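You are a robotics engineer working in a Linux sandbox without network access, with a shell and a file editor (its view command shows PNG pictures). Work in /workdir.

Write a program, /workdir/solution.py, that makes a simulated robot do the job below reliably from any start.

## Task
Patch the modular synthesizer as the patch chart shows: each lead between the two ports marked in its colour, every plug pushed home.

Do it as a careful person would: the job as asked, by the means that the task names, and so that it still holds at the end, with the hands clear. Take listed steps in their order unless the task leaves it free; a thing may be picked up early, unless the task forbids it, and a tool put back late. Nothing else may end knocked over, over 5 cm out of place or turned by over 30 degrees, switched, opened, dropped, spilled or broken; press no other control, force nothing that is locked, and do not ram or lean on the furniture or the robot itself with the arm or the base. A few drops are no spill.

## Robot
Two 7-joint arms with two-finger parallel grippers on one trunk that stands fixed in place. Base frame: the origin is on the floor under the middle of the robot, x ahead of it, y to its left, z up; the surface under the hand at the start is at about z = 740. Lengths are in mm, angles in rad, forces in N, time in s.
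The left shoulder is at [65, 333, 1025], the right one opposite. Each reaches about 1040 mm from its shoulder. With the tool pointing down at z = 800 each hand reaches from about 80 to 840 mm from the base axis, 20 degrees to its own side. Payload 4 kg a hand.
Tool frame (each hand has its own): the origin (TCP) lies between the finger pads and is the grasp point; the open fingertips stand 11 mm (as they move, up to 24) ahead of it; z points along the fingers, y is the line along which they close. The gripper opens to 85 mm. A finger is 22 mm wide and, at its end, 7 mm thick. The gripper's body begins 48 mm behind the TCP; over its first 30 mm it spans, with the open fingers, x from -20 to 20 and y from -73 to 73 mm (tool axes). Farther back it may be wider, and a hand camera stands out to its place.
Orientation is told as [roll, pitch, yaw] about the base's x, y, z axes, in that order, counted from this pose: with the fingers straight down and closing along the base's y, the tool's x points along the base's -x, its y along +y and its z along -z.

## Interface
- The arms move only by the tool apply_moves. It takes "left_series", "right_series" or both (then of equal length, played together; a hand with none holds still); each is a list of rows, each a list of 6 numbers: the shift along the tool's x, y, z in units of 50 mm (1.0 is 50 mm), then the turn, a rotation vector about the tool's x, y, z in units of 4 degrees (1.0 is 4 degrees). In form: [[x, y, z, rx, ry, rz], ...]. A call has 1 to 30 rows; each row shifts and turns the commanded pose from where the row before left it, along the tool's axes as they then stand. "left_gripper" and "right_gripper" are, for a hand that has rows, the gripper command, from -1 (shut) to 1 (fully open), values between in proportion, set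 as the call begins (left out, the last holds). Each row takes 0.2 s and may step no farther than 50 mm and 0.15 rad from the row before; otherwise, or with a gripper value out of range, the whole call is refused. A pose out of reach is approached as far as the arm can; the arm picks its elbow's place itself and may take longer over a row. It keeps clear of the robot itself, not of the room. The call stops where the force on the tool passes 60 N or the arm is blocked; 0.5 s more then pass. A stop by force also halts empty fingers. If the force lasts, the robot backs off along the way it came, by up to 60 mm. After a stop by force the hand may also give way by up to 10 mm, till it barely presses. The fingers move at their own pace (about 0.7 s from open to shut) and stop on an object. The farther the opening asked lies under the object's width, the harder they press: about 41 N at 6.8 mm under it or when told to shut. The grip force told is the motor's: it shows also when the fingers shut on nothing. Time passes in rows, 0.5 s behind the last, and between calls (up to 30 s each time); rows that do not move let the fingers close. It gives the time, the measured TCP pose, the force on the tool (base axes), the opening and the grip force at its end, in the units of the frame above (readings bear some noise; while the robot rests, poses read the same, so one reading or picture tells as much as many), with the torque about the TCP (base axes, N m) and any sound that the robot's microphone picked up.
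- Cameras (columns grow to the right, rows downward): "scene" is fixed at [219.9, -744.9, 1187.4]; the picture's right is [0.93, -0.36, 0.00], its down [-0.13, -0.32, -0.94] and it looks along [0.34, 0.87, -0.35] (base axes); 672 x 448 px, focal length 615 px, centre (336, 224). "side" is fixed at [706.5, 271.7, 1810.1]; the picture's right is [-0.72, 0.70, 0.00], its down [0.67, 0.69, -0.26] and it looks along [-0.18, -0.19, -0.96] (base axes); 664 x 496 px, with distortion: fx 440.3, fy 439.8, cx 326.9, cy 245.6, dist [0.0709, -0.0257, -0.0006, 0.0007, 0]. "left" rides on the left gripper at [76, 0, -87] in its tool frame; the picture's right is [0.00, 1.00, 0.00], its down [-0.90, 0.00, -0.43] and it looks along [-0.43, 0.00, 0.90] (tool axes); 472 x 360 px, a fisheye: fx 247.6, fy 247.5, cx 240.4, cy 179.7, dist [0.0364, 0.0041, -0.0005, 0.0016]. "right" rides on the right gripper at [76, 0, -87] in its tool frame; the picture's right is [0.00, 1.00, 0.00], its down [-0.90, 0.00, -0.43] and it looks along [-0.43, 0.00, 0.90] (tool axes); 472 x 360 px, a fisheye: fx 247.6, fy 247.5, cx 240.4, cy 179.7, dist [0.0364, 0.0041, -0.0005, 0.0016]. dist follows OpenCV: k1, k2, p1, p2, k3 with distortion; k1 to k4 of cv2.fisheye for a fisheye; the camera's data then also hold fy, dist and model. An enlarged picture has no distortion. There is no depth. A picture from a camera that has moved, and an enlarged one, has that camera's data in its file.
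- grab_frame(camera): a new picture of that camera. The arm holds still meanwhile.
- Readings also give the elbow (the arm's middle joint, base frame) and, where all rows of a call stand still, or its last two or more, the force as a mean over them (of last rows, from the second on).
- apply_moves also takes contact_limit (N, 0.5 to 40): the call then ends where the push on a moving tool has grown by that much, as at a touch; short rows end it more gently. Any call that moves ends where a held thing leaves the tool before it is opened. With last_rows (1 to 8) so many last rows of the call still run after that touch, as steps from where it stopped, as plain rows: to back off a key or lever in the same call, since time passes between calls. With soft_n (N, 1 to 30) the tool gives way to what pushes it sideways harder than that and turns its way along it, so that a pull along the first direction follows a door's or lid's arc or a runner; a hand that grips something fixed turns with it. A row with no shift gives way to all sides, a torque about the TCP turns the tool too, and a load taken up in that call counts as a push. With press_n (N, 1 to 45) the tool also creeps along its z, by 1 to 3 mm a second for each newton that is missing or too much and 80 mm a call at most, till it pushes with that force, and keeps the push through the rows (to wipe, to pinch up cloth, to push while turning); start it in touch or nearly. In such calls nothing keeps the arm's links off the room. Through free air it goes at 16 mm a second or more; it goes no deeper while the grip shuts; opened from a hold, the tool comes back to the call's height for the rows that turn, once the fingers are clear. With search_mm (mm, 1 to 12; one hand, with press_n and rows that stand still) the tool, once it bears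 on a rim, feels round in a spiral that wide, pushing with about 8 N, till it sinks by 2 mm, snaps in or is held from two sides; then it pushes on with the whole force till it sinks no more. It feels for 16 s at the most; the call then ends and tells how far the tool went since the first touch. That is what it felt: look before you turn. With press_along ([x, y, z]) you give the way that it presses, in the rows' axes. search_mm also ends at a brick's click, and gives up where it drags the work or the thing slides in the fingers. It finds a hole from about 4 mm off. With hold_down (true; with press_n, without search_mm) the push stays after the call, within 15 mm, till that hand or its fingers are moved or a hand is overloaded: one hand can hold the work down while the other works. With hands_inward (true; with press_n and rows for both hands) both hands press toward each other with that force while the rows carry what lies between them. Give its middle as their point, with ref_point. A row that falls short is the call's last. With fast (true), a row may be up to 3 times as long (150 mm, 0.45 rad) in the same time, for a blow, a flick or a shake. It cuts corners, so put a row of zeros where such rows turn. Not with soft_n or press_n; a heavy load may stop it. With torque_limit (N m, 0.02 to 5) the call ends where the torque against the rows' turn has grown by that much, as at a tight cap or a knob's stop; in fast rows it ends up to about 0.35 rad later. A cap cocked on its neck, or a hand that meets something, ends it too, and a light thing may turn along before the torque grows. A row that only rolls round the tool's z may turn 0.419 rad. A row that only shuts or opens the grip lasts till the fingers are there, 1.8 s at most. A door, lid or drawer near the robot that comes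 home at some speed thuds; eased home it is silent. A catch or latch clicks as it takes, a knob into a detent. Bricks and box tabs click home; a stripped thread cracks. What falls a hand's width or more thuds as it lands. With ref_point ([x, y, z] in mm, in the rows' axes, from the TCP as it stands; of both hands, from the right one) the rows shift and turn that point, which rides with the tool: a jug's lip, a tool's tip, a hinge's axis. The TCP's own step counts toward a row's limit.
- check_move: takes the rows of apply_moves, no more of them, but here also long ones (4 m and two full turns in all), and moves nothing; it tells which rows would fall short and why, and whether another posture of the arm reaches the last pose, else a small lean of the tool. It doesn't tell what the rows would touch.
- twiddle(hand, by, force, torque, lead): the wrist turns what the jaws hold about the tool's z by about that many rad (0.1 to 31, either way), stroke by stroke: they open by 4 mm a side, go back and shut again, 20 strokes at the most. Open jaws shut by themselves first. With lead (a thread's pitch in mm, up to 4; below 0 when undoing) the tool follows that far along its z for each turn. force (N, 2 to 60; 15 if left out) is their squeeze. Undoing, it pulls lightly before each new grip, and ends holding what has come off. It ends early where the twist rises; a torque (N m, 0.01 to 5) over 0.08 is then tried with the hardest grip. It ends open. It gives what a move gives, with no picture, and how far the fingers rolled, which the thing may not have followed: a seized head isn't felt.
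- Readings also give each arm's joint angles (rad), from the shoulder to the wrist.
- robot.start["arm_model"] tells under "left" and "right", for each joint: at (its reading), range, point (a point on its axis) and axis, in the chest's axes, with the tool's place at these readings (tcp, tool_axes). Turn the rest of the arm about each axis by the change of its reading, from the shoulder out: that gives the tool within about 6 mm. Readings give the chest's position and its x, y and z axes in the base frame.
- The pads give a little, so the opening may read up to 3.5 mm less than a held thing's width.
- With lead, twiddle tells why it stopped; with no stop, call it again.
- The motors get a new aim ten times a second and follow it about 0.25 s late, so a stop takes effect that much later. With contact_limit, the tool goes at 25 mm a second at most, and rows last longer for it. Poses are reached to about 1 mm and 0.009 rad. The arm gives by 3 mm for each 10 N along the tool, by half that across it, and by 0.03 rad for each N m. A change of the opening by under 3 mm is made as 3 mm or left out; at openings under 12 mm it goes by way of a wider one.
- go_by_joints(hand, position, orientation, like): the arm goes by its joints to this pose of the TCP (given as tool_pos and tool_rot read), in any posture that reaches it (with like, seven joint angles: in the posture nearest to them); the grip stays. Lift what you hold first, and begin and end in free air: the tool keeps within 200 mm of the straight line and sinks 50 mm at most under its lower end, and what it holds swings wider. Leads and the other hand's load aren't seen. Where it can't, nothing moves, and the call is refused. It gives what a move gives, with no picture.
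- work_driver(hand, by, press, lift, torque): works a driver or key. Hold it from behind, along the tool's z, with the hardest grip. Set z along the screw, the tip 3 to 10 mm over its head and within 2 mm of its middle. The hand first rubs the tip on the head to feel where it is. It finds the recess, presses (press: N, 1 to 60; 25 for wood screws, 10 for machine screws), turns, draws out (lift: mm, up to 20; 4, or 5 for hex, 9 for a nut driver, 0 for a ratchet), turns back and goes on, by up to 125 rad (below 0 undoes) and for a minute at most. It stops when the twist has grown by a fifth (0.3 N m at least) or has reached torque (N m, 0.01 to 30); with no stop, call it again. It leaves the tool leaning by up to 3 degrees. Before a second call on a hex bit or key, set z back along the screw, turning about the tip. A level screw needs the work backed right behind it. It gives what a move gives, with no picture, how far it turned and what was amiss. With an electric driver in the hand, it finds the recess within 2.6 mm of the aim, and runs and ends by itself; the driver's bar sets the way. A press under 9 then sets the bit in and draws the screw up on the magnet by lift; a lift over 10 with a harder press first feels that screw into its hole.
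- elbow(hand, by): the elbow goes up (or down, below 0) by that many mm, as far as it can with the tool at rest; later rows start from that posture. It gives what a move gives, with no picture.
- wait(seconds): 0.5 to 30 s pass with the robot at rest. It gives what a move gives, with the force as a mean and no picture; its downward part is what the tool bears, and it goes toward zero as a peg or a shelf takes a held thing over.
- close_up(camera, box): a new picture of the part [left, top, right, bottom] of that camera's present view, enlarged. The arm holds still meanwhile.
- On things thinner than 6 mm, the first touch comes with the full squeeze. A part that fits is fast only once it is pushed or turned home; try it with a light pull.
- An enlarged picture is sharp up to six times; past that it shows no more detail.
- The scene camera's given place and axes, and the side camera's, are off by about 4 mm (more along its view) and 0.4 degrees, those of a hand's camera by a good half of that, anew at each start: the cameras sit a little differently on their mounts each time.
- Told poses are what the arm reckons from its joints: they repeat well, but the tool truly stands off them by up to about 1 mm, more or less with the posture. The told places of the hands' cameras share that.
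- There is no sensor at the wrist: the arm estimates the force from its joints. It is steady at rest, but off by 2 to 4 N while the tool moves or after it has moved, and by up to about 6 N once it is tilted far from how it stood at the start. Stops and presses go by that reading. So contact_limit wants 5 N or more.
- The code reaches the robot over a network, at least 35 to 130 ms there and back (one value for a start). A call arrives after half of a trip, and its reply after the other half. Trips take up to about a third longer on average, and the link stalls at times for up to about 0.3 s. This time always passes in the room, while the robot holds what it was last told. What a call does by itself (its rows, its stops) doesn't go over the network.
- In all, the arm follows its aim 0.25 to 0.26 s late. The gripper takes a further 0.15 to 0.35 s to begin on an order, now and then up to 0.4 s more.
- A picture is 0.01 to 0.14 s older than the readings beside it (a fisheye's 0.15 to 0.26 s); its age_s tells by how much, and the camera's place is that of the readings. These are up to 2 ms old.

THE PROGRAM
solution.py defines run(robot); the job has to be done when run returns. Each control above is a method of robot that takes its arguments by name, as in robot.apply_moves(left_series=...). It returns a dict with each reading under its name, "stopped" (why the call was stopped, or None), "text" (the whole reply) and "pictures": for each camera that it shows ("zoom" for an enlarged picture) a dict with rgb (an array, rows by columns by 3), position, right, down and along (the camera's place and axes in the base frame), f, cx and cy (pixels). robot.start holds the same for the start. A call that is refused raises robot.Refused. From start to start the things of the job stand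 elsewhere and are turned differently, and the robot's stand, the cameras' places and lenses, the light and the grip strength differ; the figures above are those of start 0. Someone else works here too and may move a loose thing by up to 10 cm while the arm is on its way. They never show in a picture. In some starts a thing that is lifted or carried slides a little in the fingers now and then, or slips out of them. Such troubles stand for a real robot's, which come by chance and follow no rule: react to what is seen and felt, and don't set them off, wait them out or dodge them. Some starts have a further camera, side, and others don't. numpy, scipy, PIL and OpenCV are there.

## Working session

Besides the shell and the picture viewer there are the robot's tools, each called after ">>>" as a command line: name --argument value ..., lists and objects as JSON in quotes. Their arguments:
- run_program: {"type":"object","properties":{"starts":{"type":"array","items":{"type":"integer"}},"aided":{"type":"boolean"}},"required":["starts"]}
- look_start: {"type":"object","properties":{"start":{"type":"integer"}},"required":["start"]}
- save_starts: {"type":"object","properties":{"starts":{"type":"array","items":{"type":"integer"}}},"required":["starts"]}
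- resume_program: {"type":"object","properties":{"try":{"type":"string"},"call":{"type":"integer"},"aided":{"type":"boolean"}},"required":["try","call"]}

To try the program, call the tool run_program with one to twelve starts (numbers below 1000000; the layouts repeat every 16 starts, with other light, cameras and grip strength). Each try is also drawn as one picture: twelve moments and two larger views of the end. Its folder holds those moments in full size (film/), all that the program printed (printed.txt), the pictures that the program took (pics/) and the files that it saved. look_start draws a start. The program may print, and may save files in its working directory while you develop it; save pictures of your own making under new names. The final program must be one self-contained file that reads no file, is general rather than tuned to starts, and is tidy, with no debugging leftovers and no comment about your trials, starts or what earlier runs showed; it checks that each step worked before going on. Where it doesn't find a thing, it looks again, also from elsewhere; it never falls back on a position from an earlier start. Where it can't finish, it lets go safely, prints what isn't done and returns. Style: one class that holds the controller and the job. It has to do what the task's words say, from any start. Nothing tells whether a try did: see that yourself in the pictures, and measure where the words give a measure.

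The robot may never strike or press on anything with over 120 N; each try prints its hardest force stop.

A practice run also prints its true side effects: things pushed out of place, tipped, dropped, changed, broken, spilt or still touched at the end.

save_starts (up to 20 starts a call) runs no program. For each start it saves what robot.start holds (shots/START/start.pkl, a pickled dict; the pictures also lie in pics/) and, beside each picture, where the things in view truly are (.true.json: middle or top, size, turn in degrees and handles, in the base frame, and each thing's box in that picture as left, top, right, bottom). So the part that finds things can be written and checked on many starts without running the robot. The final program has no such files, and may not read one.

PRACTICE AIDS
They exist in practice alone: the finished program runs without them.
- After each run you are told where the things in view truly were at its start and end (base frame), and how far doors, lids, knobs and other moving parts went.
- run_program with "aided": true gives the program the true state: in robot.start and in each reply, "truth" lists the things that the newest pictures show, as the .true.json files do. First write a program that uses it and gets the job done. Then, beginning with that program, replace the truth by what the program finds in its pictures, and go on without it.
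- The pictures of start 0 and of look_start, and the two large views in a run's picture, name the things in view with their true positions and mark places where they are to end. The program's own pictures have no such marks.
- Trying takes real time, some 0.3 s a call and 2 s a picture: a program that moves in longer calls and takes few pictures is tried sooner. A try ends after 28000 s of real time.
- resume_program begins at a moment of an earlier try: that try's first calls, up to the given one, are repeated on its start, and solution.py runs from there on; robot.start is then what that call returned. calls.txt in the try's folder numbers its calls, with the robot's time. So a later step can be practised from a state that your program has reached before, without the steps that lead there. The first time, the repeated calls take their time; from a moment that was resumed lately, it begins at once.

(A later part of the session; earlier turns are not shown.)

```bash
cd /workdir; sed -n 420,800p main.py
```

```text
    # --------------------------------------------------------------- cameras

    def look(self, hand, pixels=None, margin=10):
        """A picture from a hand's camera, enlarged on these pixels of its view if any are given."""
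        if pixels is None:
            picture = self.robot.grab_frame(camera=hand)["pictures"][hand]
        else:
            size = np.array(self.lens[hand][0]["rgb"].shape[1::-1])
            low = np.clip(pixels.min(0) - margin, size * [0.1, 0.0], size * 0.9 - 70)
            high = np.clip(pixels.max(0) + margin, low + 70, size * 0.9)
            picture = self.robot.close_up(camera=hand, box=[int(v) for v in (*low, *high)])["pictures"]["zoom"]
        return {**picture, "position": picture["position"] + self.pose(hand)[1] @ self.camera_shift[hand]}

    def zoom(self, hand, points, margin=6):
        """A picture from a hand's camera, enlarged on these points."""
        (place, axes), (lens, (lens_place, lens_axes)) = self.pose(hand), self.lens[hand]
        return self.look(hand, project(lens, lens_place + (points - place) @ axes @ lens_axes.T), margin)

    def calibrate(self, hand):
        """Find how the camera sits on its mount, from the outline of the open fingertips."""
        place, axes = self.pose(hand)
        half = self.state[hand + "_width"] / 2
        outline, outward = [], []
        for s in (-1, 1):
            for a, b, normal in (([8.1, s * (half + 1.5), 11.6], [8.1, s * (half + 5.5), 11.6], UP),
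                                 ([6.1, s * half, 11.6], [-9.3, s * half, 11.6], [0, -s, 0]),
                                 ([-11.3, s * half, 8.6], [-11.3, s * half, -12], [0, -s, 0])):
                outline.append(place + np.linspace(a, b, 8) @ axes.T)
                outward.append(axes @ normal)
        outline = np.array(outline)
        picture = self.zoom(hand, outline.reshape(-1, 3), margin=16)
        grey = cv2.GaussianBlur(picture["rgb"].astype(np.float32).mean(2), (0, 0), 0.8)
        pixels = project(picture, outline)
        normals = unit(pixels[:, -1] - pixels[:, 0])[:, ::-1] * [-1, 1]
        normals *= np.sign(((project(picture, outline[:, 0] + outward) - pixels[:, 0]) * normals).sum(1))[:, None]
        shift = np.zeros(3)
        for reach in (26, 8):
            across = np.arange(-reach, reach, 0.25)
            probes = project(picture, outline - shift)[:, :, None] + across[:, None] * normals[:, None, None]
            steepest = np.gradient(sample(grey, probes), axis=2).argmax(2)
            edges = np.take_along_axis(probes, steepest[..., None, None], 2)[:, :, 0]
            fit = least_squares(lambda x: ((project(picture, outline - x) - edges) * normals[:, None]).sum(2).ravel(),
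                                shift, loss="cauchy", f_scale=reach / 8)
            shift = fit.x
        if np.mean(abs(fit.fun) < 2) < 0.75 or np.linalg.norm(shift) > 12:
            return False
        self.camera_shift[hand] += axes.T @ shift
        return True

    # ------------------------------------------------------- panel and chart

    def on_panel(self, points, panel=None):
        origin, axes = panel or self.panel
        return origin + np.asarray(points, float) @ axes.T

    def in_panel(self, points):
        return (np.asarray(points, float) - self.panel[0]) @ self.panel[1]

    def panel_yaw(self):
        return math.degrees(math.atan2(self.panel[1][1, 1], self.panel[1][0, 1]))

    @staticmethod
    def corners(extent):
        return np.array([[u, v, 0.0] for u in extent[:2] for v in extent[2:]])

    @staticmethod
    def panel_sketch(scale):
        """How the panel roughly looks: a light field with dark jacks, labels and knobs in a dark case."""
        u, v, _ = np.moveaxis(plane_grid(np.zeros(3), np.eye(3), CASE, scale), -1, 0)
        sketch = ((u > FIELD[0]) & (u < FIELD[1]) & (v > FIELD[2]) & (v < FIELD[3])).astype(np.float32)
        across = u % 48 - 24
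        sketch[np.hypot(across, v - KNOBS[0, 1]) < 9] = 0
        sketch[(abs(across) < 13) & (abs(v - 51) < 4)] = 0.6
        for row in (-33, 0, 33):
            sketch[np.hypot(across, v - row) < 5] = 0.5
            sketch[(abs(across) < 11) & (abs(v - row + 11.5) < 3)] = 0.65
        return sketch

    def spot_panel(self, picture):
        """Where in a picture the panel roughly lies, or None."""
        sketch, extent, scale = self.panel_sketch(2.0), (-420, 420, -300, 300), 2.0
        middle = np.array([630.0, picture["position"][1], TABLE_GUESS + PANEL_HEIGHT])
        best, panel = 0.5, None
        for yaw in np.arange(-45, 46, 2.5):
            axes = np.column_stack([heading(yaw - 90), heading(yaw), UP])
            grid = plane_grid(middle, axes, extent, scale)
            view = np.log(rectify(picture, grid).mean(2) + 30)
            score, (x, y) = peak(cv2.matchTemplate(view, sketch, cv2.TM_CCOEFF_NORMED))
            if score > best:
                best, panel = score, (grid[round(y), round(x)] - axes @ [CASE[0], CASE[3], 0], axes)
        return panel

    def fit_panel(self, picture, panel, marks, seen_at):
        """The panel's pose that shows its marks where they were seen, and how far off each one stays."""
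        pixels = project(picture, self.on_panel(seen_at, panel))
        pixel_size = np.linalg.norm(panel[0] - picture["position"]) / picture["f"]

        def moved(x):
            return panel[0] + x[:3], cv2.Rodrigues(x[3:] / 100)[0] @ panel[1]

        def misfit(x):
            errors = (project(picture, self.on_panel(marks, moved(x))) - pixels) * pixel_size
            return np.r_[errors.ravel(), moved(x)[1][:2, 2] * 20]

        fit = least_squares(misfit, np.zeros(6), loss="soft_l1", f_scale=0.3)
        return moved(fit.x), np.hypot(*fit.fun[:-2].reshape(-1, 2).T)

    def fit_jacks(self, picture, panel):
        """The panel's pose from the rings of its empty jacks, or None."""
        scale, marks = 0.4, np.array(list(JACKS.values()))
        radius = np.hypot(*np.mgrid[-20:21, -20:21]) * scale
        for reach in (15, 6, 5):
            view = np.log(rectify(picture, plane_grid(*panel, CASE, scale)).mean(2) + 12)
            rings = 0
            for ring in (2, 3, 4.2, 5.4):
                band = np.exp(-(radius - ring) ** 2 / 0.72)
                kernel = band * (radius - np.average(radius, weights=band))
                rings = rings + cv2.filter2D(view, -1, kernel / abs(kernel).sum()) ** 2
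            seen_at = []
            for u, v, _ in marks:
                corner = np.round(np.array([u - CASE[0], CASE[3] - v]) / scale).astype(int) - reach
                x, y = corner + peak(rings[corner[1]:, corner[0]:][:2 * reach + 1, :2 * reach + 1])[1]
                seen_at.append([CASE[0] + x * scale, CASE[3] - y * scale, 0])
            panel, errors = self.fit_panel(picture, panel, marks, seen_at)
        return panel if np.sum(errors < 0.6) >= 15 else None

    @staticmethod
    def ink(picture, panel, margin):
        """The panel's print as seen from above, free of shadows and of coloured cables."""
        extent = np.array(CASE) + MAP_SCALE * margin * np.array([-1, 1, -1, 1])
        _, saturation, value = balanced_hsv(rectify(picture, plane_grid(*panel, extent, MAP_SCALE)))
        darkness = np.clip(1 - value / surround(value, 5 / MAP_SCALE), 0, 0.5) * (saturation < 0.42) * (value > 8)
        return cv2.GaussianBlur(darkness, (0, 0), 1.0)

    def match_panel(self, picture, panel, reach):
        """The panel's pose from its labels, as far as they show between the cables, or None."""
        labels = [jack + [0, -10, 0] for jack in JACKS.values()] + [[u, 51, 0] for u in KNOBS[:, 0]]
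        wide, high = 34, 14
        for margin in (int(reach / MAP_SCALE), 7):
            view = self.ink(picture, panel, margin)
            marks, scores = [], []
            for u, v, _ in labels:
                x, y = round((u - CASE[0]) / MAP_SCALE), round((CASE[3] - v) / MAP_SCALE)
                window = view[y - high:y + high + 1 + 2 * margin, x - wide:x + wide + 1 + 2 * margin]
                patch = self.panel_map[y - high:y + high + 1, x - wide:x + wide + 1]
                scores.append(cv2.matchTemplate(window + 0.01 * self.random.random(window.shape, np.float32),
                                                patch, cv2.TM_CCOEFF_NORMED))
                marks.append([u, v, 0.0])
            votes = sum(cv2.dilate(np.maximum(s, 0) ** 3, np.ones((5, 5))) for s in scores)
            low = np.maximum(np.round(peak(votes)[1]).astype(int) - 7, 0)
            peaks = [peak(s[low[1]:low[1] + 15, low[0]:low[0] + 15]) for s in scores]
            good = np.array([score > 0.6 for score, _ in peaks])
            if good.sum() < 5:
                return None
            shifts = np.array([[*((low + place - margin) * MAP_SCALE * [1, -1]), 0] for _, place in peaks])
            panel, errors = self.fit_panel(picture, panel, np.array(marks)[good], (marks + shifts)[good])
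        return panel if np.sum(errors < 0.6) >= max(5, 0.6 * len(errors)) else None

    def chart_diagrams(self, picture):
        """Every framed drawing of the panel in a picture: its corners and a straightened view."""
        value = picture["rgb"].astype(np.float32).max(2)
        dark = value < 0.6 * surround(cv2.GaussianBlur(value, (0, 0), 1), 21)
        outlines, family = cv2.findContours(dark.astype(np.uint8), cv2.RETR_CCOMP, cv2.CHAIN_APPROX_SIMPLE)
        holes = {}
        for outline, links in zip(outlines, family[0] if outlines else []):
            if links[3] >= 0 and cv2.contourArea(outline) > 300:
                holes.setdefault(links[3], []).append(outline)
        size = plane_grid(np.zeros(3), np.eye(3), CASE, 0.5).shape[1::-1]
        field = (self.corners(FIELD)[[1, 3, 2, 0], :2] - [CASE[0], CASE[3]]) * [2, -2]
        for parts in holes.values():
            hull = cv2.convexHull(np.vstack(parts))
            quad = cv2.approxPolyDP(hull, 0.03 * cv2.arcLength(hull, True), True)[:, 0].astype(np.float32)
            if len(quad) == 4 and cv2.contourArea(quad) > 4000:
                quad = quad[np.argsort(np.arctan2(*(quad - quad.mean(0)).T[::-1]))]
                mapping = cv2.getPerspectiveTransform(quad, field.astype(np.float32))
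                yield quad, cv2.warpPerspective(picture["rgb"], mapping, size)

    @staticmethod
    def chart_marks(view):
        """The pair of jacks that a straightened diagram marks in each colour, or None if it is unclear."""
        hue, saturation, value = balanced_hsv(view)
        grid = plane_grid(np.zeros(3), np.eye(3), CASE, 0.5)
        marks = {}
        for jack, place in JACKS.items():
            radius = np.linalg.norm(grid - place, axis=2)
            dot, paper = (radius > 2.5) & (radius < 4.2), (radius > 8) & (radius < 16)
            if np.median(saturation[dot]) > 0.35:
                tint = np.degrees(np.angle(np.exp(1j * np.radians(hue[dot])).mean()))
                colour = min(HUES, key=lambda name: abs((tint - HUES[name][0] + 180) % 360 - 180))
                marks.setdefault(colour, []).append(jack)
            elif np.median(value[dot]) < 0.45 * np.median(value[paper]):
                marks.setdefault("black", []).append(jack)
        return marks if marks and all(len(pair) == 2 for pair in marks.values()) else None

    # ----------------------------------------------------------------- plugs

    @staticmethod
    def colour_map(picture, colour, near):
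        """How much each pixel looks like a lead of this colour that is about at the point near."""
        if "hsv" not in picture:
            picture["hsv"] = balanced_hsv(picture["rgb"])
        hue, saturation, value = picture["hsv"]
        pixels_per_mm = picture["f"] / np.linalg.norm(near - picture["position"])
        if colour == "black":
            value = value / surround(value, 24 * pixels_per_mm)
            likeness = np.clip((0.82 - value) / 0.3, 0, 1) * np.clip((0.2 - saturation * value) / 0.08, 0, 1)
        else:
            off = ((hue - HUES[colour][0] + 180) % 360 - 180) / HUES[colour][1]
            tint = saturation * np.exp(-off ** 4)
            purest = cv2.dilate(cv2.blur(tint, (2, 2)), np.ones((int(10 * pixels_per_mm) | 1,) * 2))
            likeness = np.clip((tint / np.maximum(purest, 0.45) - 0.3) / 0.45, 0, 1)
        return cv2.GaussianBlur(likeness.astype(np.float32), (0, 0), 0.6 * pixels_per_mm)

    @staticmethod
    def plug_scores(views, places, axes):
        """How well plugs at these poses fit the views (picture, colour map): 1 at best."""
        probes = [(t, s * o, 0, w) for s in (-1, 1) for t in (-10, -6, -2, 2, 6, 10) for o, w in ((3.5, 1), (5.6, -1))]
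        probes += [(t, s * o, rim, w) for s in (-1, 1) for t, o, rim, w in (
            (11, 2.8, 3.3, 1.5), (13.3, 3.0, 3.3, -1.5), (-16, 2.2, 0, 0.7), (-17, 4.8, 0, -0.7),
            (-22, 0.8, 0, 0.7), (-22, 3.8, 0, -0.7), (-29, 0, 0, 0.7), (33, 0, 0, -0.7))]
        along, across, rim, weight = np.array(probes).T
        total = 0
        for picture, likeness in views:
            sight = unit(places - picture["position"])
            sideways = unit(np.cross(axes, sight))
            edge = np.cross(sideways, axes) * -np.sign((sight * axes).sum(1))[:, None]
            points = (places[:, None] + along[:, None] * axes[:, None] + across[:, None] * sideways[:, None]
                      + rim[:, None] * edge[:, None])
            total = total + sample(likeness, project(picture, points)) @ weight
        return total / len(views) / weight[weight > 0].sum()

    def refine_plug(self, views, place, axis, free):
        """The best-fitting plug pose near this one; free masks the base axes along which it may change."""
        for spread in (2.0, 1.3, 0.9, 0.6, 0.4, 0.25, 0.15, 0.1):
            places = place + spread * self.random.normal(size=(250, 3)) * free
            axes = unit(axis + spread * 0.06 * self.random.normal(size=(250, 3)) * free)
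            best = np.argsort(-self.plug_scores(views, places, axes))[:8]
            place, axis = places[best].mean(0), unit(axes[best].mean(0))
        return self.plug_scores(views, place[None], axis[None])[0], place, axis

    def best_plugs(self, views, places, axes, free, count):
        """Up to count distinct plugs, from every pairing of these places and axes, the best first."""
        places = places[np.all([sample(m, project(p, places)) > 0.55 for p, m in views], axis=0)]
        places = places[self.random.permutation(len(places))[:6000]]
        if not len(places):
            return []
        scores = np.array([self.plug_scores(views, places, np.tile(axis, (len(places), 1))) for axis in axes])
        found = []
        for _ in range(count + 3):
            k, i = np.unravel_index(scores.argmax(), scores.shape)
            if scores[k, i] < 0.25:
                break
            found.append(self.refine_plug(views, places[i], axes[k], free))
            scores[:, np.linalg.norm(places - places[i], axis=1) < 12] = 0
        plugs = []
        for plug in sorted(found, key=lambda f: -f[0]):
            if all(np.linalg.norm(plug[1] - other[1]) > 14 for other in plugs):
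                plugs.append(plug)
        return plugs[:count]

    @staticmethod
    def trace_cable(picture, likeness, place, axis, steps):
        """The way of the cable over the table from a lying plug, in steps of 5 mm, and how clearly each step shows."""
        ways, bearings, scores = (place - 25 * axis)[None, None], np.arctan2([-axis[1]], [-axis[0]]), np.zeros((1, 0))
        for _ in range(steps):
            bearings = (bearings[:, None] + np.radians([-20, -8, 0, 8, 20])).ravel()
            ahead = np.column_stack([np.cos(bearings), np.sin(bearings), 0 * bearings])
            ways, scores = np.repeat(ways, 5, axis=0), np.repeat(scores, 5, axis=0)
            ends = ways[:, -1] + 5 * ahead
            on, *beside = (sample(likeness, project(picture, ends + s * np.cross(ahead, UP))) for s in (0, -5, 5))
            ways, scores = np.hstack([ways, ends[:, None]]), np.column_stack([scores, on - np.maximum(*beside)])
            keep = np.argsort(-scores.sum(1))[:80]
            ways, bearings, scores = ways[keep], bearings[keep], scores[keep]
        return ways[0, 1:], scores[0]

    def lying_plugs(self, picture, colour, middle, reach, least):
        """The plugs of this colour that lie within reach of the point middle and fit this well, the clearest first."""
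        middle = np.r_[middle[:2], self.table + BARREL_RADIUS]
        places = plane_grid(middle, np.eye(3), (-reach, reach, -reach, reach), 2.0).reshape(-1, 3)
        eye = picture["position"]
        in_view = ((places - eye) @ (picture["down"] - 0.15 * picture["along"]) < 0) & (places[:, 1] < self.wall)
        printed = CARD if colour == "black" else CASE
        in_view &= ~hides(self.panel, CASE, eye, places) & ~hides(self.card, printed, eye, places)
        view = picture, self.colour_map(picture, colour, middle)
        plugs = self.best_plugs([view], places[in_view], [heading(a) for a in range(0, 360, 10)], np.array([1, 1, 0]), 4)
        enlarged = picture.get("model") != "fisheye"
        if enlarged and colour == "black":
            least -= 0.1  # Its own shadow makes a black plug look wider.

        def is_plug(score, place, axis):
            barrel = [place + t * axis + s * np.cross(axis, UP) for t in (-8, -4, 0, 4, 8) for s in (-3, 3)]
            if score < least or enlarged and sample(view[1], project(picture, barrel)).mean() < 0.87:
                return False
            return self.trace_cable(*view, place, axis, 7 if enlarged else 20)[1].mean() > 0.3

        return [plug for plug in plugs if is_plug(*plug)][:2]

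    # ---------------------------------------------------------------- survey

    def unfold(self):
        """Bring both arms into their working posture and find how their cameras sit."""
        down = pointing(180, 90)
        self.move_together({"left": ([450, 300, 1080], down), "right": ([450, -150, 1080], down)})
        for hand in ("right", "left"):
            for x, y in ((380, 150), (350, 110), (410, 200)):
                self.swing(hand, [x, SIDE[hand] * y, 980], pointing(-80 * SIDE[hand], 45))
                if self.calibrate(hand):
                    break

    def find_panel(self):
        """Measure the panel and keep a map of its print."""
        self.swing("right", [400, -260, 1050], pointing(80, 80))
        for x, y in ((480, 210), (480, 40), (540, 270), (420, 130)):
            self.glide({"left": ([x, y, 1000], pointing(-35, 50))})
            rough = self.spot_panel(self.look("left"))
            if rough:
                self.glide({"left": (rough[0] + [-105, 65, 195], pointing(-30, 56))})
                rough = self.spot_panel(self.look("left"))
            if rough:
                picture = self.zoom("left", self.on_panel(self.corners(CASE), rough))
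                self.panel = self.fit_jacks(picture, rough)
                if self.panel:
                    self.panel_map = self.ink(picture, self.panel, 0)
                    self.table, self.wall = self.panel[0][2] - PANEL_HEIGHT, self.panel[0][1] + WALL_GUESS
                    return
        raise RuntimeError("the synthesizer was not found")

    def find_card(self, views):
        """Measure the card that the chart is on, from the corners of its diagram in these views (picture, corners)."""
        def card(x):
            return x[:3], x[5] * np.column_stack([heading(x[3] - 90), pointing(x[3], -x[4])[:, [2, 0]]])

        def misfit(x):
            diagram = self.on_panel(self.corners(FIELD)[[1, 3, 2, 0]], card(x))
            errors = [project(picture, diagram) - quad for picture, quad in views]
            return np.r_[np.ravel(errors), (self.on_panel(self.corners(CARD)[0], card(x))[2] - self.table) / 3]

        self.card = card(least_squares(misfit, [*(self.panel[0] + [250, 0, 100]), 0, 60, 1.2]).x)

    def read_chart(self):
        """The pair of jacks for each colour, as two looks at the chart agree on it."""
        readings = []
        for x, y, azimuth in ((-40, 130, -28), (-20, 100, -24), (-60, 120, -35), (-30, 40, -15), (-30, -20, -5)):
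            self.glide({"left": (self.panel[0] + [x, y, 220], pointing(azimuth, 28))})
            for rough, _ in self.chart_diagrams(self.look("left")):
                picture = self.look("left", rough)
                for quad, view in self.chart_diagrams(picture):
                    marks = self.chart_marks(view)
                    readings.append((marks, (picture, quad)))
                    views = [view for other, view in readings if other == marks]
                    if marks and len(views) > 1:
                        self.find_card(views)
                        return marks
        raise RuntimeError("the chart could not be read")

    def find_wall(self, picture):
        """Measure where the wall stands, from the dark line at its foot."""
        middle = np.array([picture["position"][0], self.panel[0][1], self.table])
        grid = plane_grid(middle, np.eye(3), (-300, 300, 320, 480), 1.0)
        view = np.log(rectify(picture, grid).mean(2) + 5)
        darkness = np.percentile(surround(view, 15) - 1 - view, 30, axis=1)
        if darkness.max() > 0.05:
            self.wall = grid[darkness.argmax(), 0, 1]

    def look_for(self, colours):
        """Look down on the table from one place after another till these leads are sighted, by both their plugs
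        if one has not been enough."""
        def wanted():
            return [colour for colour in colours if len(self.sighted.get(colour, [])) < (2 if self.failures > 1 else 1)]

        x, y, _ = self.panel[0]
        left = self.wall - WRIST_ROOM - 35
        lookouts = [("left", x - 20, left, -90), ("right", x - 20, y - 265, 90), ("left", 400, 130, -90),
                    ("right", 400, -120, 90), ("left", x + 80, left - 15, 90), ("right", x + 60, y - 280, -90),
                    ("left", 420, left - 15, 90), ("right", 400, 0, -90)]
        for hand in SIDE:
            self.park(hand)
        for number, (hand, x, y, azimuth) in enumerate(lookouts):
            self.park(OTHER[hand])
            place = np.array([x, y, 1020.0])
```

```bash
cd /workdir; sed -n 800,1120p main.py
```

```text
            place = np.array([x, y, 1020.0])
            self.swing(hand, place, self.within_reach(hand, place, pointing(azimuth, 90)))
            picture = self.look(hand)
            if number == 0:
                self.find_wall(picture)
            for colour in wanted():
                for _, place, _ in self.lying_plugs(picture, colour, self.pose(hand)[0], 290, 0.45):
                    if all(np.linalg.norm(place - known) > 20 for known, _ in self.sighted.get(colour, [])):
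                        close_up = self.zoom(hand, around(place, [80, 80, 0]))
                        for _, *plug in self.lying_plugs(close_up, colour, place, 60, 0.62 - 0.02 * self.failures):
                            self.sighted.setdefault(colour, []).append(plug)
            if not wanted():
                return

    # -------------------------------------------------------------- planning

    def at_jack(self, jack, azimuth, back=0.0, up=0.0):
        """The tool's pose with its plug home in a jack, or this far behind and above that."""
        bearing = self.panel_yaw() + azimuth
        axes = pointing(bearing, SLOPE)
        return self.on_panel(JACKS[jack]) + (SEATED + up) * UP - back * heading(bearing) - axes @ PLUG_IN_TOOL, axes

    @staticmethod
    @functools.lru_cache(maxsize=None)
    def crowding(jack, azimuth, other):
        """How much a hand that comes to a jack from this side meets the plug in another one, or the knobs."""
        axes, heights = pointing(90 + azimuth, SLOPE), np.arange(10.0, 130.0, 10.0)
        points, weights = (KNOBS, 1.0) if other is None else (JACKS[other] + heights[:, None] * UP, (30 / (heights + 10)) ** 2)
        way = [JACKS[jack] + (SEATED + up) * UP - back * heading(90 + azimuth) for back, up in ((0, 0), (0, 22), (30, 40), (70, 75))]
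        gaps = np.min([gripper_gap((points - plug) @ axes + PLUG_IN_TOOL) for plug in way], axis=0)
        return float(np.sum(weights * np.maximum(0, 14 - gaps) ** 2))

    def approaches(self, hand, jack, leading):
        """The sides from which a hand may come to a jack, each with how awkward it is for the arm."""
        costs = {}
        for inward in range(-15, 41, 5) if leading else range(-40, 101, 5):
            azimuth = -SIDE[hand] * inward
            wrist = self.wrist_offset(hand, *self.at_jack(jack, azimuth))
            costs[azimuth] = (0.02 * (inward - 10) ** 2 + 3 * max(0, WRIST_NEAR + 10 - np.linalg.norm(wrist)) ** 2
                              + max(0, np.linalg.norm(wrist) - WRIST_FAR) ** 2
                              + max(0, (wrist + self.shoulder(hand))[1] + WRIST_ROOM - self.wall) ** 2)
        return costs

    def best_approach(self, costs, jack, taken):
        """The least cost of coming to a jack past the plugs in the taken ones, and the side for it."""
        return min((cost + sum(self.crowding(jack, azimuth, other) for other in [None, *taken]), azimuth)
                   for azimuth, cost in costs.items())

    def plan_order(self, chart):
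        """The order of the leads in which the seated plugs are least in the way of the later ones."""
        sides = {jack: self.approaches(hand, jack, hand == "left")
                 for pair in chart.values() for hand, jack in zip(SIDE, pair)}

        @functools.lru_cache(maxsize=None)
        def rest(done):
            taken, plans = [jack for colour in done for jack in chart[colour]], []
            for colour in sorted(set(chart) - done):
                first, second = chart[colour]
                cost, order = rest(done | {colour})
                plans.append((cost + self.best_approach(sides[first], first, taken)[0]
                              + self.best_approach(sides[second], second, taken + [first])[0], [colour] + order))
            return min(plans, default=(0.0, []))

        return rest(frozenset())[1]

    # ---------------------------------------------------------- taking a lead

    def nearer_hand(self, place):
        return "left" if place[1] > min(self.panel[0][1], 100) else "right"

    def shunned(self, place):
        """How much a place on the table is to be avoided: under the patched leads, where a grasp failed, or far off."""
        u, v, _ = self.in_panel(place)
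        under_leads = bool(self.seated) and abs(u) < CASE[1] + 15 and v > 0
        return 6 * under_leads + 6 * sum(np.linalg.norm(place - missed) < 12 for missed in self.missed) + place[0] / 1000

    def grasp_pose(self, hand, place, axis, radius=BARREL_RADIUS):
        """The handiest lean of the tool over a lying plug or cable: how awkward it is, and the tool's pose."""
        plugs = [JACKS[jack] + height * UP for jack in self.seated for height in (20, 40, 60)]
        solid = np.vstack([*plane_grid(*self.panel, CASE, 6.0), *plane_grid(*self.card, CARD, 6.0),
                           self.on_panel([*KNOBS, *plugs])])
        solid = solid[np.linalg.norm((solid - place)[:, :2], axis=1) < 220]
        leans = []
        for pitch, roll in itertools.product(range(-24, 25, 8), range(-20, 21, 2)):
            axes = turn(np.cross(axis, UP), pitch) @ turn(axis, roll) @ from_above(axis)
            tool = place - (26 - radius) * axes[:, 2]
            raised_finger = (2 + 12 / radius) * abs(math.sin(math.radians(roll)))
            reach = np.linalg.norm(self.wrist_offset(hand, tool, axes))
            stretch = max(0, reach - WRIST_FAR, WRIST_NEAR - reach)
            leans.append((25 * (1 + axes[2, 2]) + 15 * max(0, raised_finger - 0.5) ** 2 + stretch ** 2 / 8, tool, axes))
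        best = math.inf, None
        for cost, tool, axes in sorted(leans, key=lambda lean: lean[0]):
            if cost < best[0]:
                leftmost = max((GRIPPER_CORNERS @ axes[1]).max(), 0.7 * WRIST_ROOM - WRIST_BACK * axes[1, 2])
                gap = min(gripper_gap((solid - tool) @ axes).min(initial=99), self.wall - tool[1] - leftmost)
                best = min(best, (cost + max(0, 14 - gap) ** 2 / 8, (tool, axes)), key=lambda option: option[0])
        return best

    def choose_grasp(self, hand, colour, middle, close):
        """Look at a lying lead, from high up or close by, and choose how to take it: by a plug if that is handy,
        else by the cable behind a plug."""
        reach = 20 if close else 100
        picture = self.zoom(hand, around(middle, [reach + 45, reach + 45, 0]))
        plugs = self.lying_plugs(picture, colour, middle, reach, 0.52 if close else 0.45)
        if not plugs:
            raise RuntimeError(f"the {colour} lead is no longer where it was")
        likeness = {each: self.colour_map(picture, each, middle) for each in [*HUES, "black"]}
        others = np.max([image for each, image in likeness.items() if each != colour], axis=0)
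        along, beside = np.meshgrid(np.arange(-13, 14, 2.0), np.r_[-19:-4:2.0, 5:20:2.0])

        def rated(plug, place, axis, behind=0.0):
            awkward, pose = self.grasp_pose(hand, place, axis, CABLE_RADIUS if behind else BARREL_RADIUS)
            pixels = project(picture, place + along[..., None] * axis + beside[..., None] * np.cross(axis, UP))
            clutter = np.maximum(sample(others, pixels), sample(likeness[colour], pixels) * (abs(beside) > 6)).mean()
            cost = awkward + self.shunned(place) + min(25, 400 * clutter ** 2) + 20 * max(0, 0.6 - plug[0])
            cost += CABLE_COST + max(0, behind - 55) / 2.5 if behind else 0
            return Grasp(awkward > 20 + 6 * self.failures, cost, plug[1:], place, pose, behind)

        grasps = [rated(plug, *plug[1:]) for plug in plugs]
        if not close and min(grasp.cost for grasp in grasps) > CABLE_COST:
            for plug in plugs:
                way, scores = self.trace_cable(picture, likeness[colour], *plug[1:], 19)
                for k in (3, 5, 7, 10, 14):
                    if scores[k - 2:k + 3].min() > 0.45 and scores[:k].mean() > 0.35:
                        place = way[k - 1:k + 2].mean(0) + (CABLE_RADIUS - BARREL_RADIUS) * UP
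                        grasps.append(rated(plug, place, unit(way[k - 3] - way[k + 3]), 30.0 + 5 * k))
        return min(grasps, key=lambda grasp: grasp[:2])

    def overhead(self, hand, place, axes):
        """A pose high over a place on the table, turned as these axes are."""
        high = np.array([place[0], min(place[1], self.wall - WRIST_ROOM - 30), 1030.0])
        return high, self.within_reach(hand, high, from_above(-axes[:, 0]))

    def fly_to_lead(self, colour):
        """Bring the nearer hand high over the handier plug of a lying lead; gives the hand and that plug's place."""
        if colour not in self.sighted:
            self.look_for([colour])
        if colour not in self.sighted:
            raise RuntimeError(f"the {colour} lead was not found on the table")
        place, axis = min(self.sighted.pop(colour), key=lambda plug: self.shunned(plug[0])
                          + min(10, self.grasp_pose(self.nearer_hand(plug[0]), *plug)[0]))
        hand = self.nearer_hand(place)
        self.park(OTHER[hand])
        if not self.points_down(hand):
            self.park(hand)
        self.swing(hand, *self.overhead(hand, place, from_above(axis)))
        return hand, place

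    def take_from_wall(self, hand, colour, place, axis):
        """Draw the cable behind a plug away from the wall, with shut fingers that go down where it leaves them room,
        and take it before it springs back."""
        high = np.array([np.clip(place[0] - 80 * axis[0], 400, 750), self.wall - WRIST_ROOM - 35, 1020.0])
        self.swing(hand, high, self.within_reach(hand, high, pointing(-90, 90)))
        picture = self.zoom(hand, around(place - 80 * axis, [110, 70, 0]))
        way, scores = self.trace_cable(picture, self.colour_map(picture, colour, place), place, axis, 30)
        room = minimum_filter1d(np.clip(self.wall - way[:, 1], 0, 20) * (scores > 0.1), 5)
        x = np.clip(way[:, 0], 400, 840)
        k = np.argmax(room - abs(x - way[:, 0]) - abs(np.arange(len(way)) - 5) / 3)
        start, inward, ahead = np.array([x[k], self.wall - 40, self.table + 50]), heading(-90), np.sign(place[0] - way[-1, 0])
        upright, aslant = (self.within_reach(hand, start + 60 * inward, from_above([ahead, y, 0])) for y in (0, -0.6))
        axes = turn([1, 0, 0], 35) @ upright
        self.way_out[hand] = [self.overhead(hand, start, upright)]
        self.swing(hand, *self.way_out[hand][0])
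        self.move(hand, start + 30 * inward + 60 * UP, axes, opening=0)
        self.way_out[hand].append((start + 80 * inward + 40 * UP, upright))
        for aside in (0, 20, -20):
            self.move(hand, start + [ahead * aside, 0, 0], axes, step=15)
            self.feel(hand, -inward, 35)
            self.move(hand, self.pose(hand)[0] + 2 * inward, axes)
            if self.touch_down(hand, 1.5) < 2.5:
                break
        self.move(hand, self.pose(hand)[0] + 45 * inward, axes, step=6)
        self.move(hand, self.pose(hand)[0] + 30 * inward, aslant, step=6)
        self.move(hand, self.pose(hand)[0] - 1.5 * UP, aslant, opening=42)
        self.grip(hand, 42)
        hop = np.array([14 * UP, 20 * ahead * np.cross([ahead, -0.6, 0], UP), -14 * UP])
        self.play({hand: np.pad(hop @ aslant / 50, ((0, 0), (0, 3))).tolist()})
        self.take(hand, "across", f"the {colour} lead by the wall", 30.0 + 5 * k)

    def take_lying(self, hand, colour, grasp):
        """Go down on a lying lead and take it."""
        tool, axes = grasp.pose
        self.way_out[hand] = [self.overhead(hand, tool, axes)]
        if apart(self.pose(hand), self.way_out[hand][0])[1] > 10:
            self.swing(hand, *self.way_out[hand][0])
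        hover = tool - 100 * axes[:, 2]
        hover[1] = min(hover[1], tool[1])
        self.move(hand, hover, self.within_reach(hand, hover, axes), opening=18)
        if not grasp.behind:
            grasp = self.choose_grasp(hand, colour, grasp.place, close=True)
            if max(apart((tool, axes), grasp.pose)) > 40:
                raise RuntimeError(f"the {colour} lead does not lie still")
            tool, axes = grasp.pose
        self.way_out[hand].append((tool + 60 * UP, axes))
        self.move(hand, tool + 50 * UP, axes, step=25)
        if self.touch_down(hand, 0.2 if grasp.behind else max(0.5, 2.2 - 12 * math.hypot(*axes[:2, 2]))) > 6:
            raise RuntimeError(f"the fingers came down on something beside the {colour} lead")
        self.take(hand, "across", f"the {colour} lead on the table", grasp.behind)

    def pick_up(self, colour):
        """Take a lying lead at or near a plug, and lift it."""
        hand, place = self.fly_to_lead(colour)
        grasp = self.choose_grasp(hand, colour, place, close=False)
        self.missed.append(grasp.place)
        if not grasp.barred:
            self.take_lying(hand, colour, grasp)
        elif grasp.place[1] > self.wall - 70:
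            self.take_from_wall(hand, colour, *grasp.plug)
        else:
            raise RuntimeError(f"the {colour} lead lay out of the fingers' reach")
        self.missed.clear()
        self.lift(hand)

    def lift(self, hand):
        """Lift a lead off the table till its other plug dangles, and bring it round before the synthesizer."""
        high, upright = self.way_out[hand].pop(0)
        self.move(hand, *self.way_out[hand].pop(), step=12)
        u, v, _ = self.in_panel(high)
        if v > CASE[2]:
            high = self.on_panel([-SIDE[hand] * max(abs(u), CASE[1] + 55), v, 0])
        high[2] = self.presenting(hand)[0][2]
        self.move(hand, high, self.within_reach(hand, high, upright), step=30)
        y = np.clip(high[1], -150, self.parked("left")[0][1] if hand == "left" else 100)
        self.swing(hand, [HANDOVER[0] + 20, y, high[2]], from_above(-upright[:, 0]))

    def lay_down(self, hand, colour):
        """Lay the lead that dangles from a hand out on the free table, and let go of it."""
        side, down = SIDE[hand], pointing(-90 * SIDE[hand], 90)
        leads = [place[0] for plugs in self.sighted.values() for place, _ in plugs if abs(place[1]) < 260]
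        x = np.clip(min(leads, default=math.inf) - 50, HANDOVER[0] - 20, min(self.panel[0][0] - 140, HANDOVER[0] + 80))
        self.park(OTHER[hand])
        self.present(hand)
        self.glide({hand: ([x, -60 * side, self.table + 350], down)})
        self.glide({hand: ([x, 140 * side, self.table + 70], down)})
        self.way_out[hand] = [([x, 140 * side, 1030.0], down)]
        self.touch_down(hand, 2.0)
        self.grip(hand, 21)
        self.sighted[colour] = [(np.array([x, -50 * side, self.table + BARREL_RADIUS]), heading(-90 * side))]
        self.back_out(hand)

    def presenting(self, hand):
        """The pose in which a hand lets the other plug of its lead dangle at the handover place."""
        if self.hold[hand] != "across":
            return HANDOVER + [0, 58 * SIDE[hand], 210], pointing(-90 * SIDE[hand], SLOPE)
        aside, height = (30, 330 - self.behind[hand]) if self.behind[hand] else (85, 300)
        return HANDOVER + [0, aside * SIDE[hand], height], pointing(-90 * SIDE[hand], 90)

    def present(self, hand):
        """Bring the lead that dangles from a hand to the handover place."""
        if self.hold[hand] != "across":
            self.glide({hand: self.presenting(hand)})
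        elif not self.is_at(hand, *self.presenting(hand)):
            self.swing(hand, *self.presenting(hand))

    def shake_off(self, hand):
        """Turn a hand's camera underneath for a moment, so that a lead that is caught on it slides off."""
        inward, place = -90 * SIDE[hand], HANDOVER + [0, 40 * SIDE[hand], 300]
        for azimuth, slope in ((inward, 90), (-inward, 90), (-inward, 155), (-inward, 90), (inward, 90)):
            self.swing(hand, place, pointing(azimuth, slope), same_wrist=True)

    def dangling_plug(self, hand, colour):
        """Look at the dangling plug from two sides; gives its place, its axis and the views."""
        side = SIDE[hand]
        level = pointing(-90 * side, SLOPE)
        for distance, reach, leans in ((90, 45, (14, 31)), (140, 90, (14, 31, 50, 70))):
            views = []
            for aside in (-0.5, 0.5):
                self.move(hand, HANDOVER + [aside * distance, side * (distance + 13), 5], level, opening=40)
                picture = self.zoom(hand, around(HANDOVER, [reach, reach * 0.4, reach]))
                views.append((picture, self.colour_map(picture, colour, HANDOVER)))
            span = np.arange(-reach, reach, 2.5)
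            places = HANDOVER + np.stack(np.meshgrid(span, span, span), -1).reshape(-1, 3)
            axes = [-UP] + [pointing(azimuth, 90 - lean)[:, 2] for lean in leans
                            for azimuth in range(0, 360, 45 if lean < 45 else 30)]
            for score, place, axis in self.best_plugs(views, places, axes, np.ones(3), 1):
                if axis[2] < -0.1 and score > (0.55 if axis[2] < -0.75 else 0.72):
                    return place, axis, views
        raise RuntimeError(f"no {colour} plug was seen dangling")

    def dangling_grasp(self, hand, place, axis):
        """The handiest side from which to take a plug that dangles aslant: how awkward it is, and the tool's axes."""
        facing = Rotation.align_vectors([axis], [-UP])[0].as_matrix() @ pointing(-90 * SIDE[hand], SLOPE)
        cable = place - 45 * axis + np.outer(np.arange(10, 200, 10), UP)
        holder, sides = self.pose(OTHER[hand]), []
        for spin in range(-90, 91, 15):
            axes = turn(axis, spin) @ facing
            tools = place - (PLUG_IN_TOOL + np.outer([0, 60], UP)) @ axes.T
            wrists, body = self.wrist_offset(hand, tools, axes), tools[0] + GRIPPER_CORNERS @ axes.T
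            _, v, height = self.in_panel(body).T
            angles, (low, high) = self.posture(hand, tools[0], axes, True), np.transpose(self.arms[hand]["range"])
            lacking = max(0, 20 * (abs(angles - self.state[hand + "_joint angles"]).max() - 1.5),
                          300 * np.maximum(low - angles, angles - high).max() + 20,
                          WRIST_NEAR - np.linalg.norm(wrists, axis=1).min(),
                          self.table + 110 - (wrists + self.shoulder(hand))[:, 2].min(),
                          np.max(np.where(v > CASE[2] - 10, 90, 25 - PANEL_HEIGHT) - height),
                          30 - gripper_gap((body - holder[0]) @ holder[1]).min(),
                          12 - gripper_gap((cable - tools[0]) @ axes).min())
            sides.append((abs(spin - (0, 0, 45, -45)[self.failures % 4]) / 15 + lacking, axes))
        return min(sides, key=lambda option: option[0])

    def take_dangling(self, hand, colour):
        """Take the plug that dangles from the other hand, so that it stands tip down in the fingers."""
        side, holder = SIDE[hand], OTHER[hand]
        level = pointing(-90 * side, SLOPE)
        if self.pose(hand)[0][2] > HANDOVER[2] + 80 or not self.faces_inward(hand):
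            self.park(hand)
            self.present(holder)
            self.swing(hand, HANDOVER + [0, 145 * side, 70], level)
        if self.failures == 2:
            self.shake_off(holder)
        self.present(holder)
        place, axis, views = self.dangling_plug(hand, colour)
        awkward, axes = self.dangling_grasp(hand, place, axis)
        if awkward > 20 + 6 * self.failures:
            raise RuntimeError(f"the {colour} plug hangs out of the fingers' reach")
        self.glide({hand: (place - axes @ (PLUG_IN_TOOL + 40 * UP), axes)})
        picture = self.zoom(hand, around(place, [25, 15, 35]))
        views.append((picture, self.colour_map(picture, colour, place)))
        score, place, truer = self.refine_plug(views, place, axis, np.ones(3))
        if score < 0.55:
            raise RuntimeError(f"the {colour} plug does not hang still")
```

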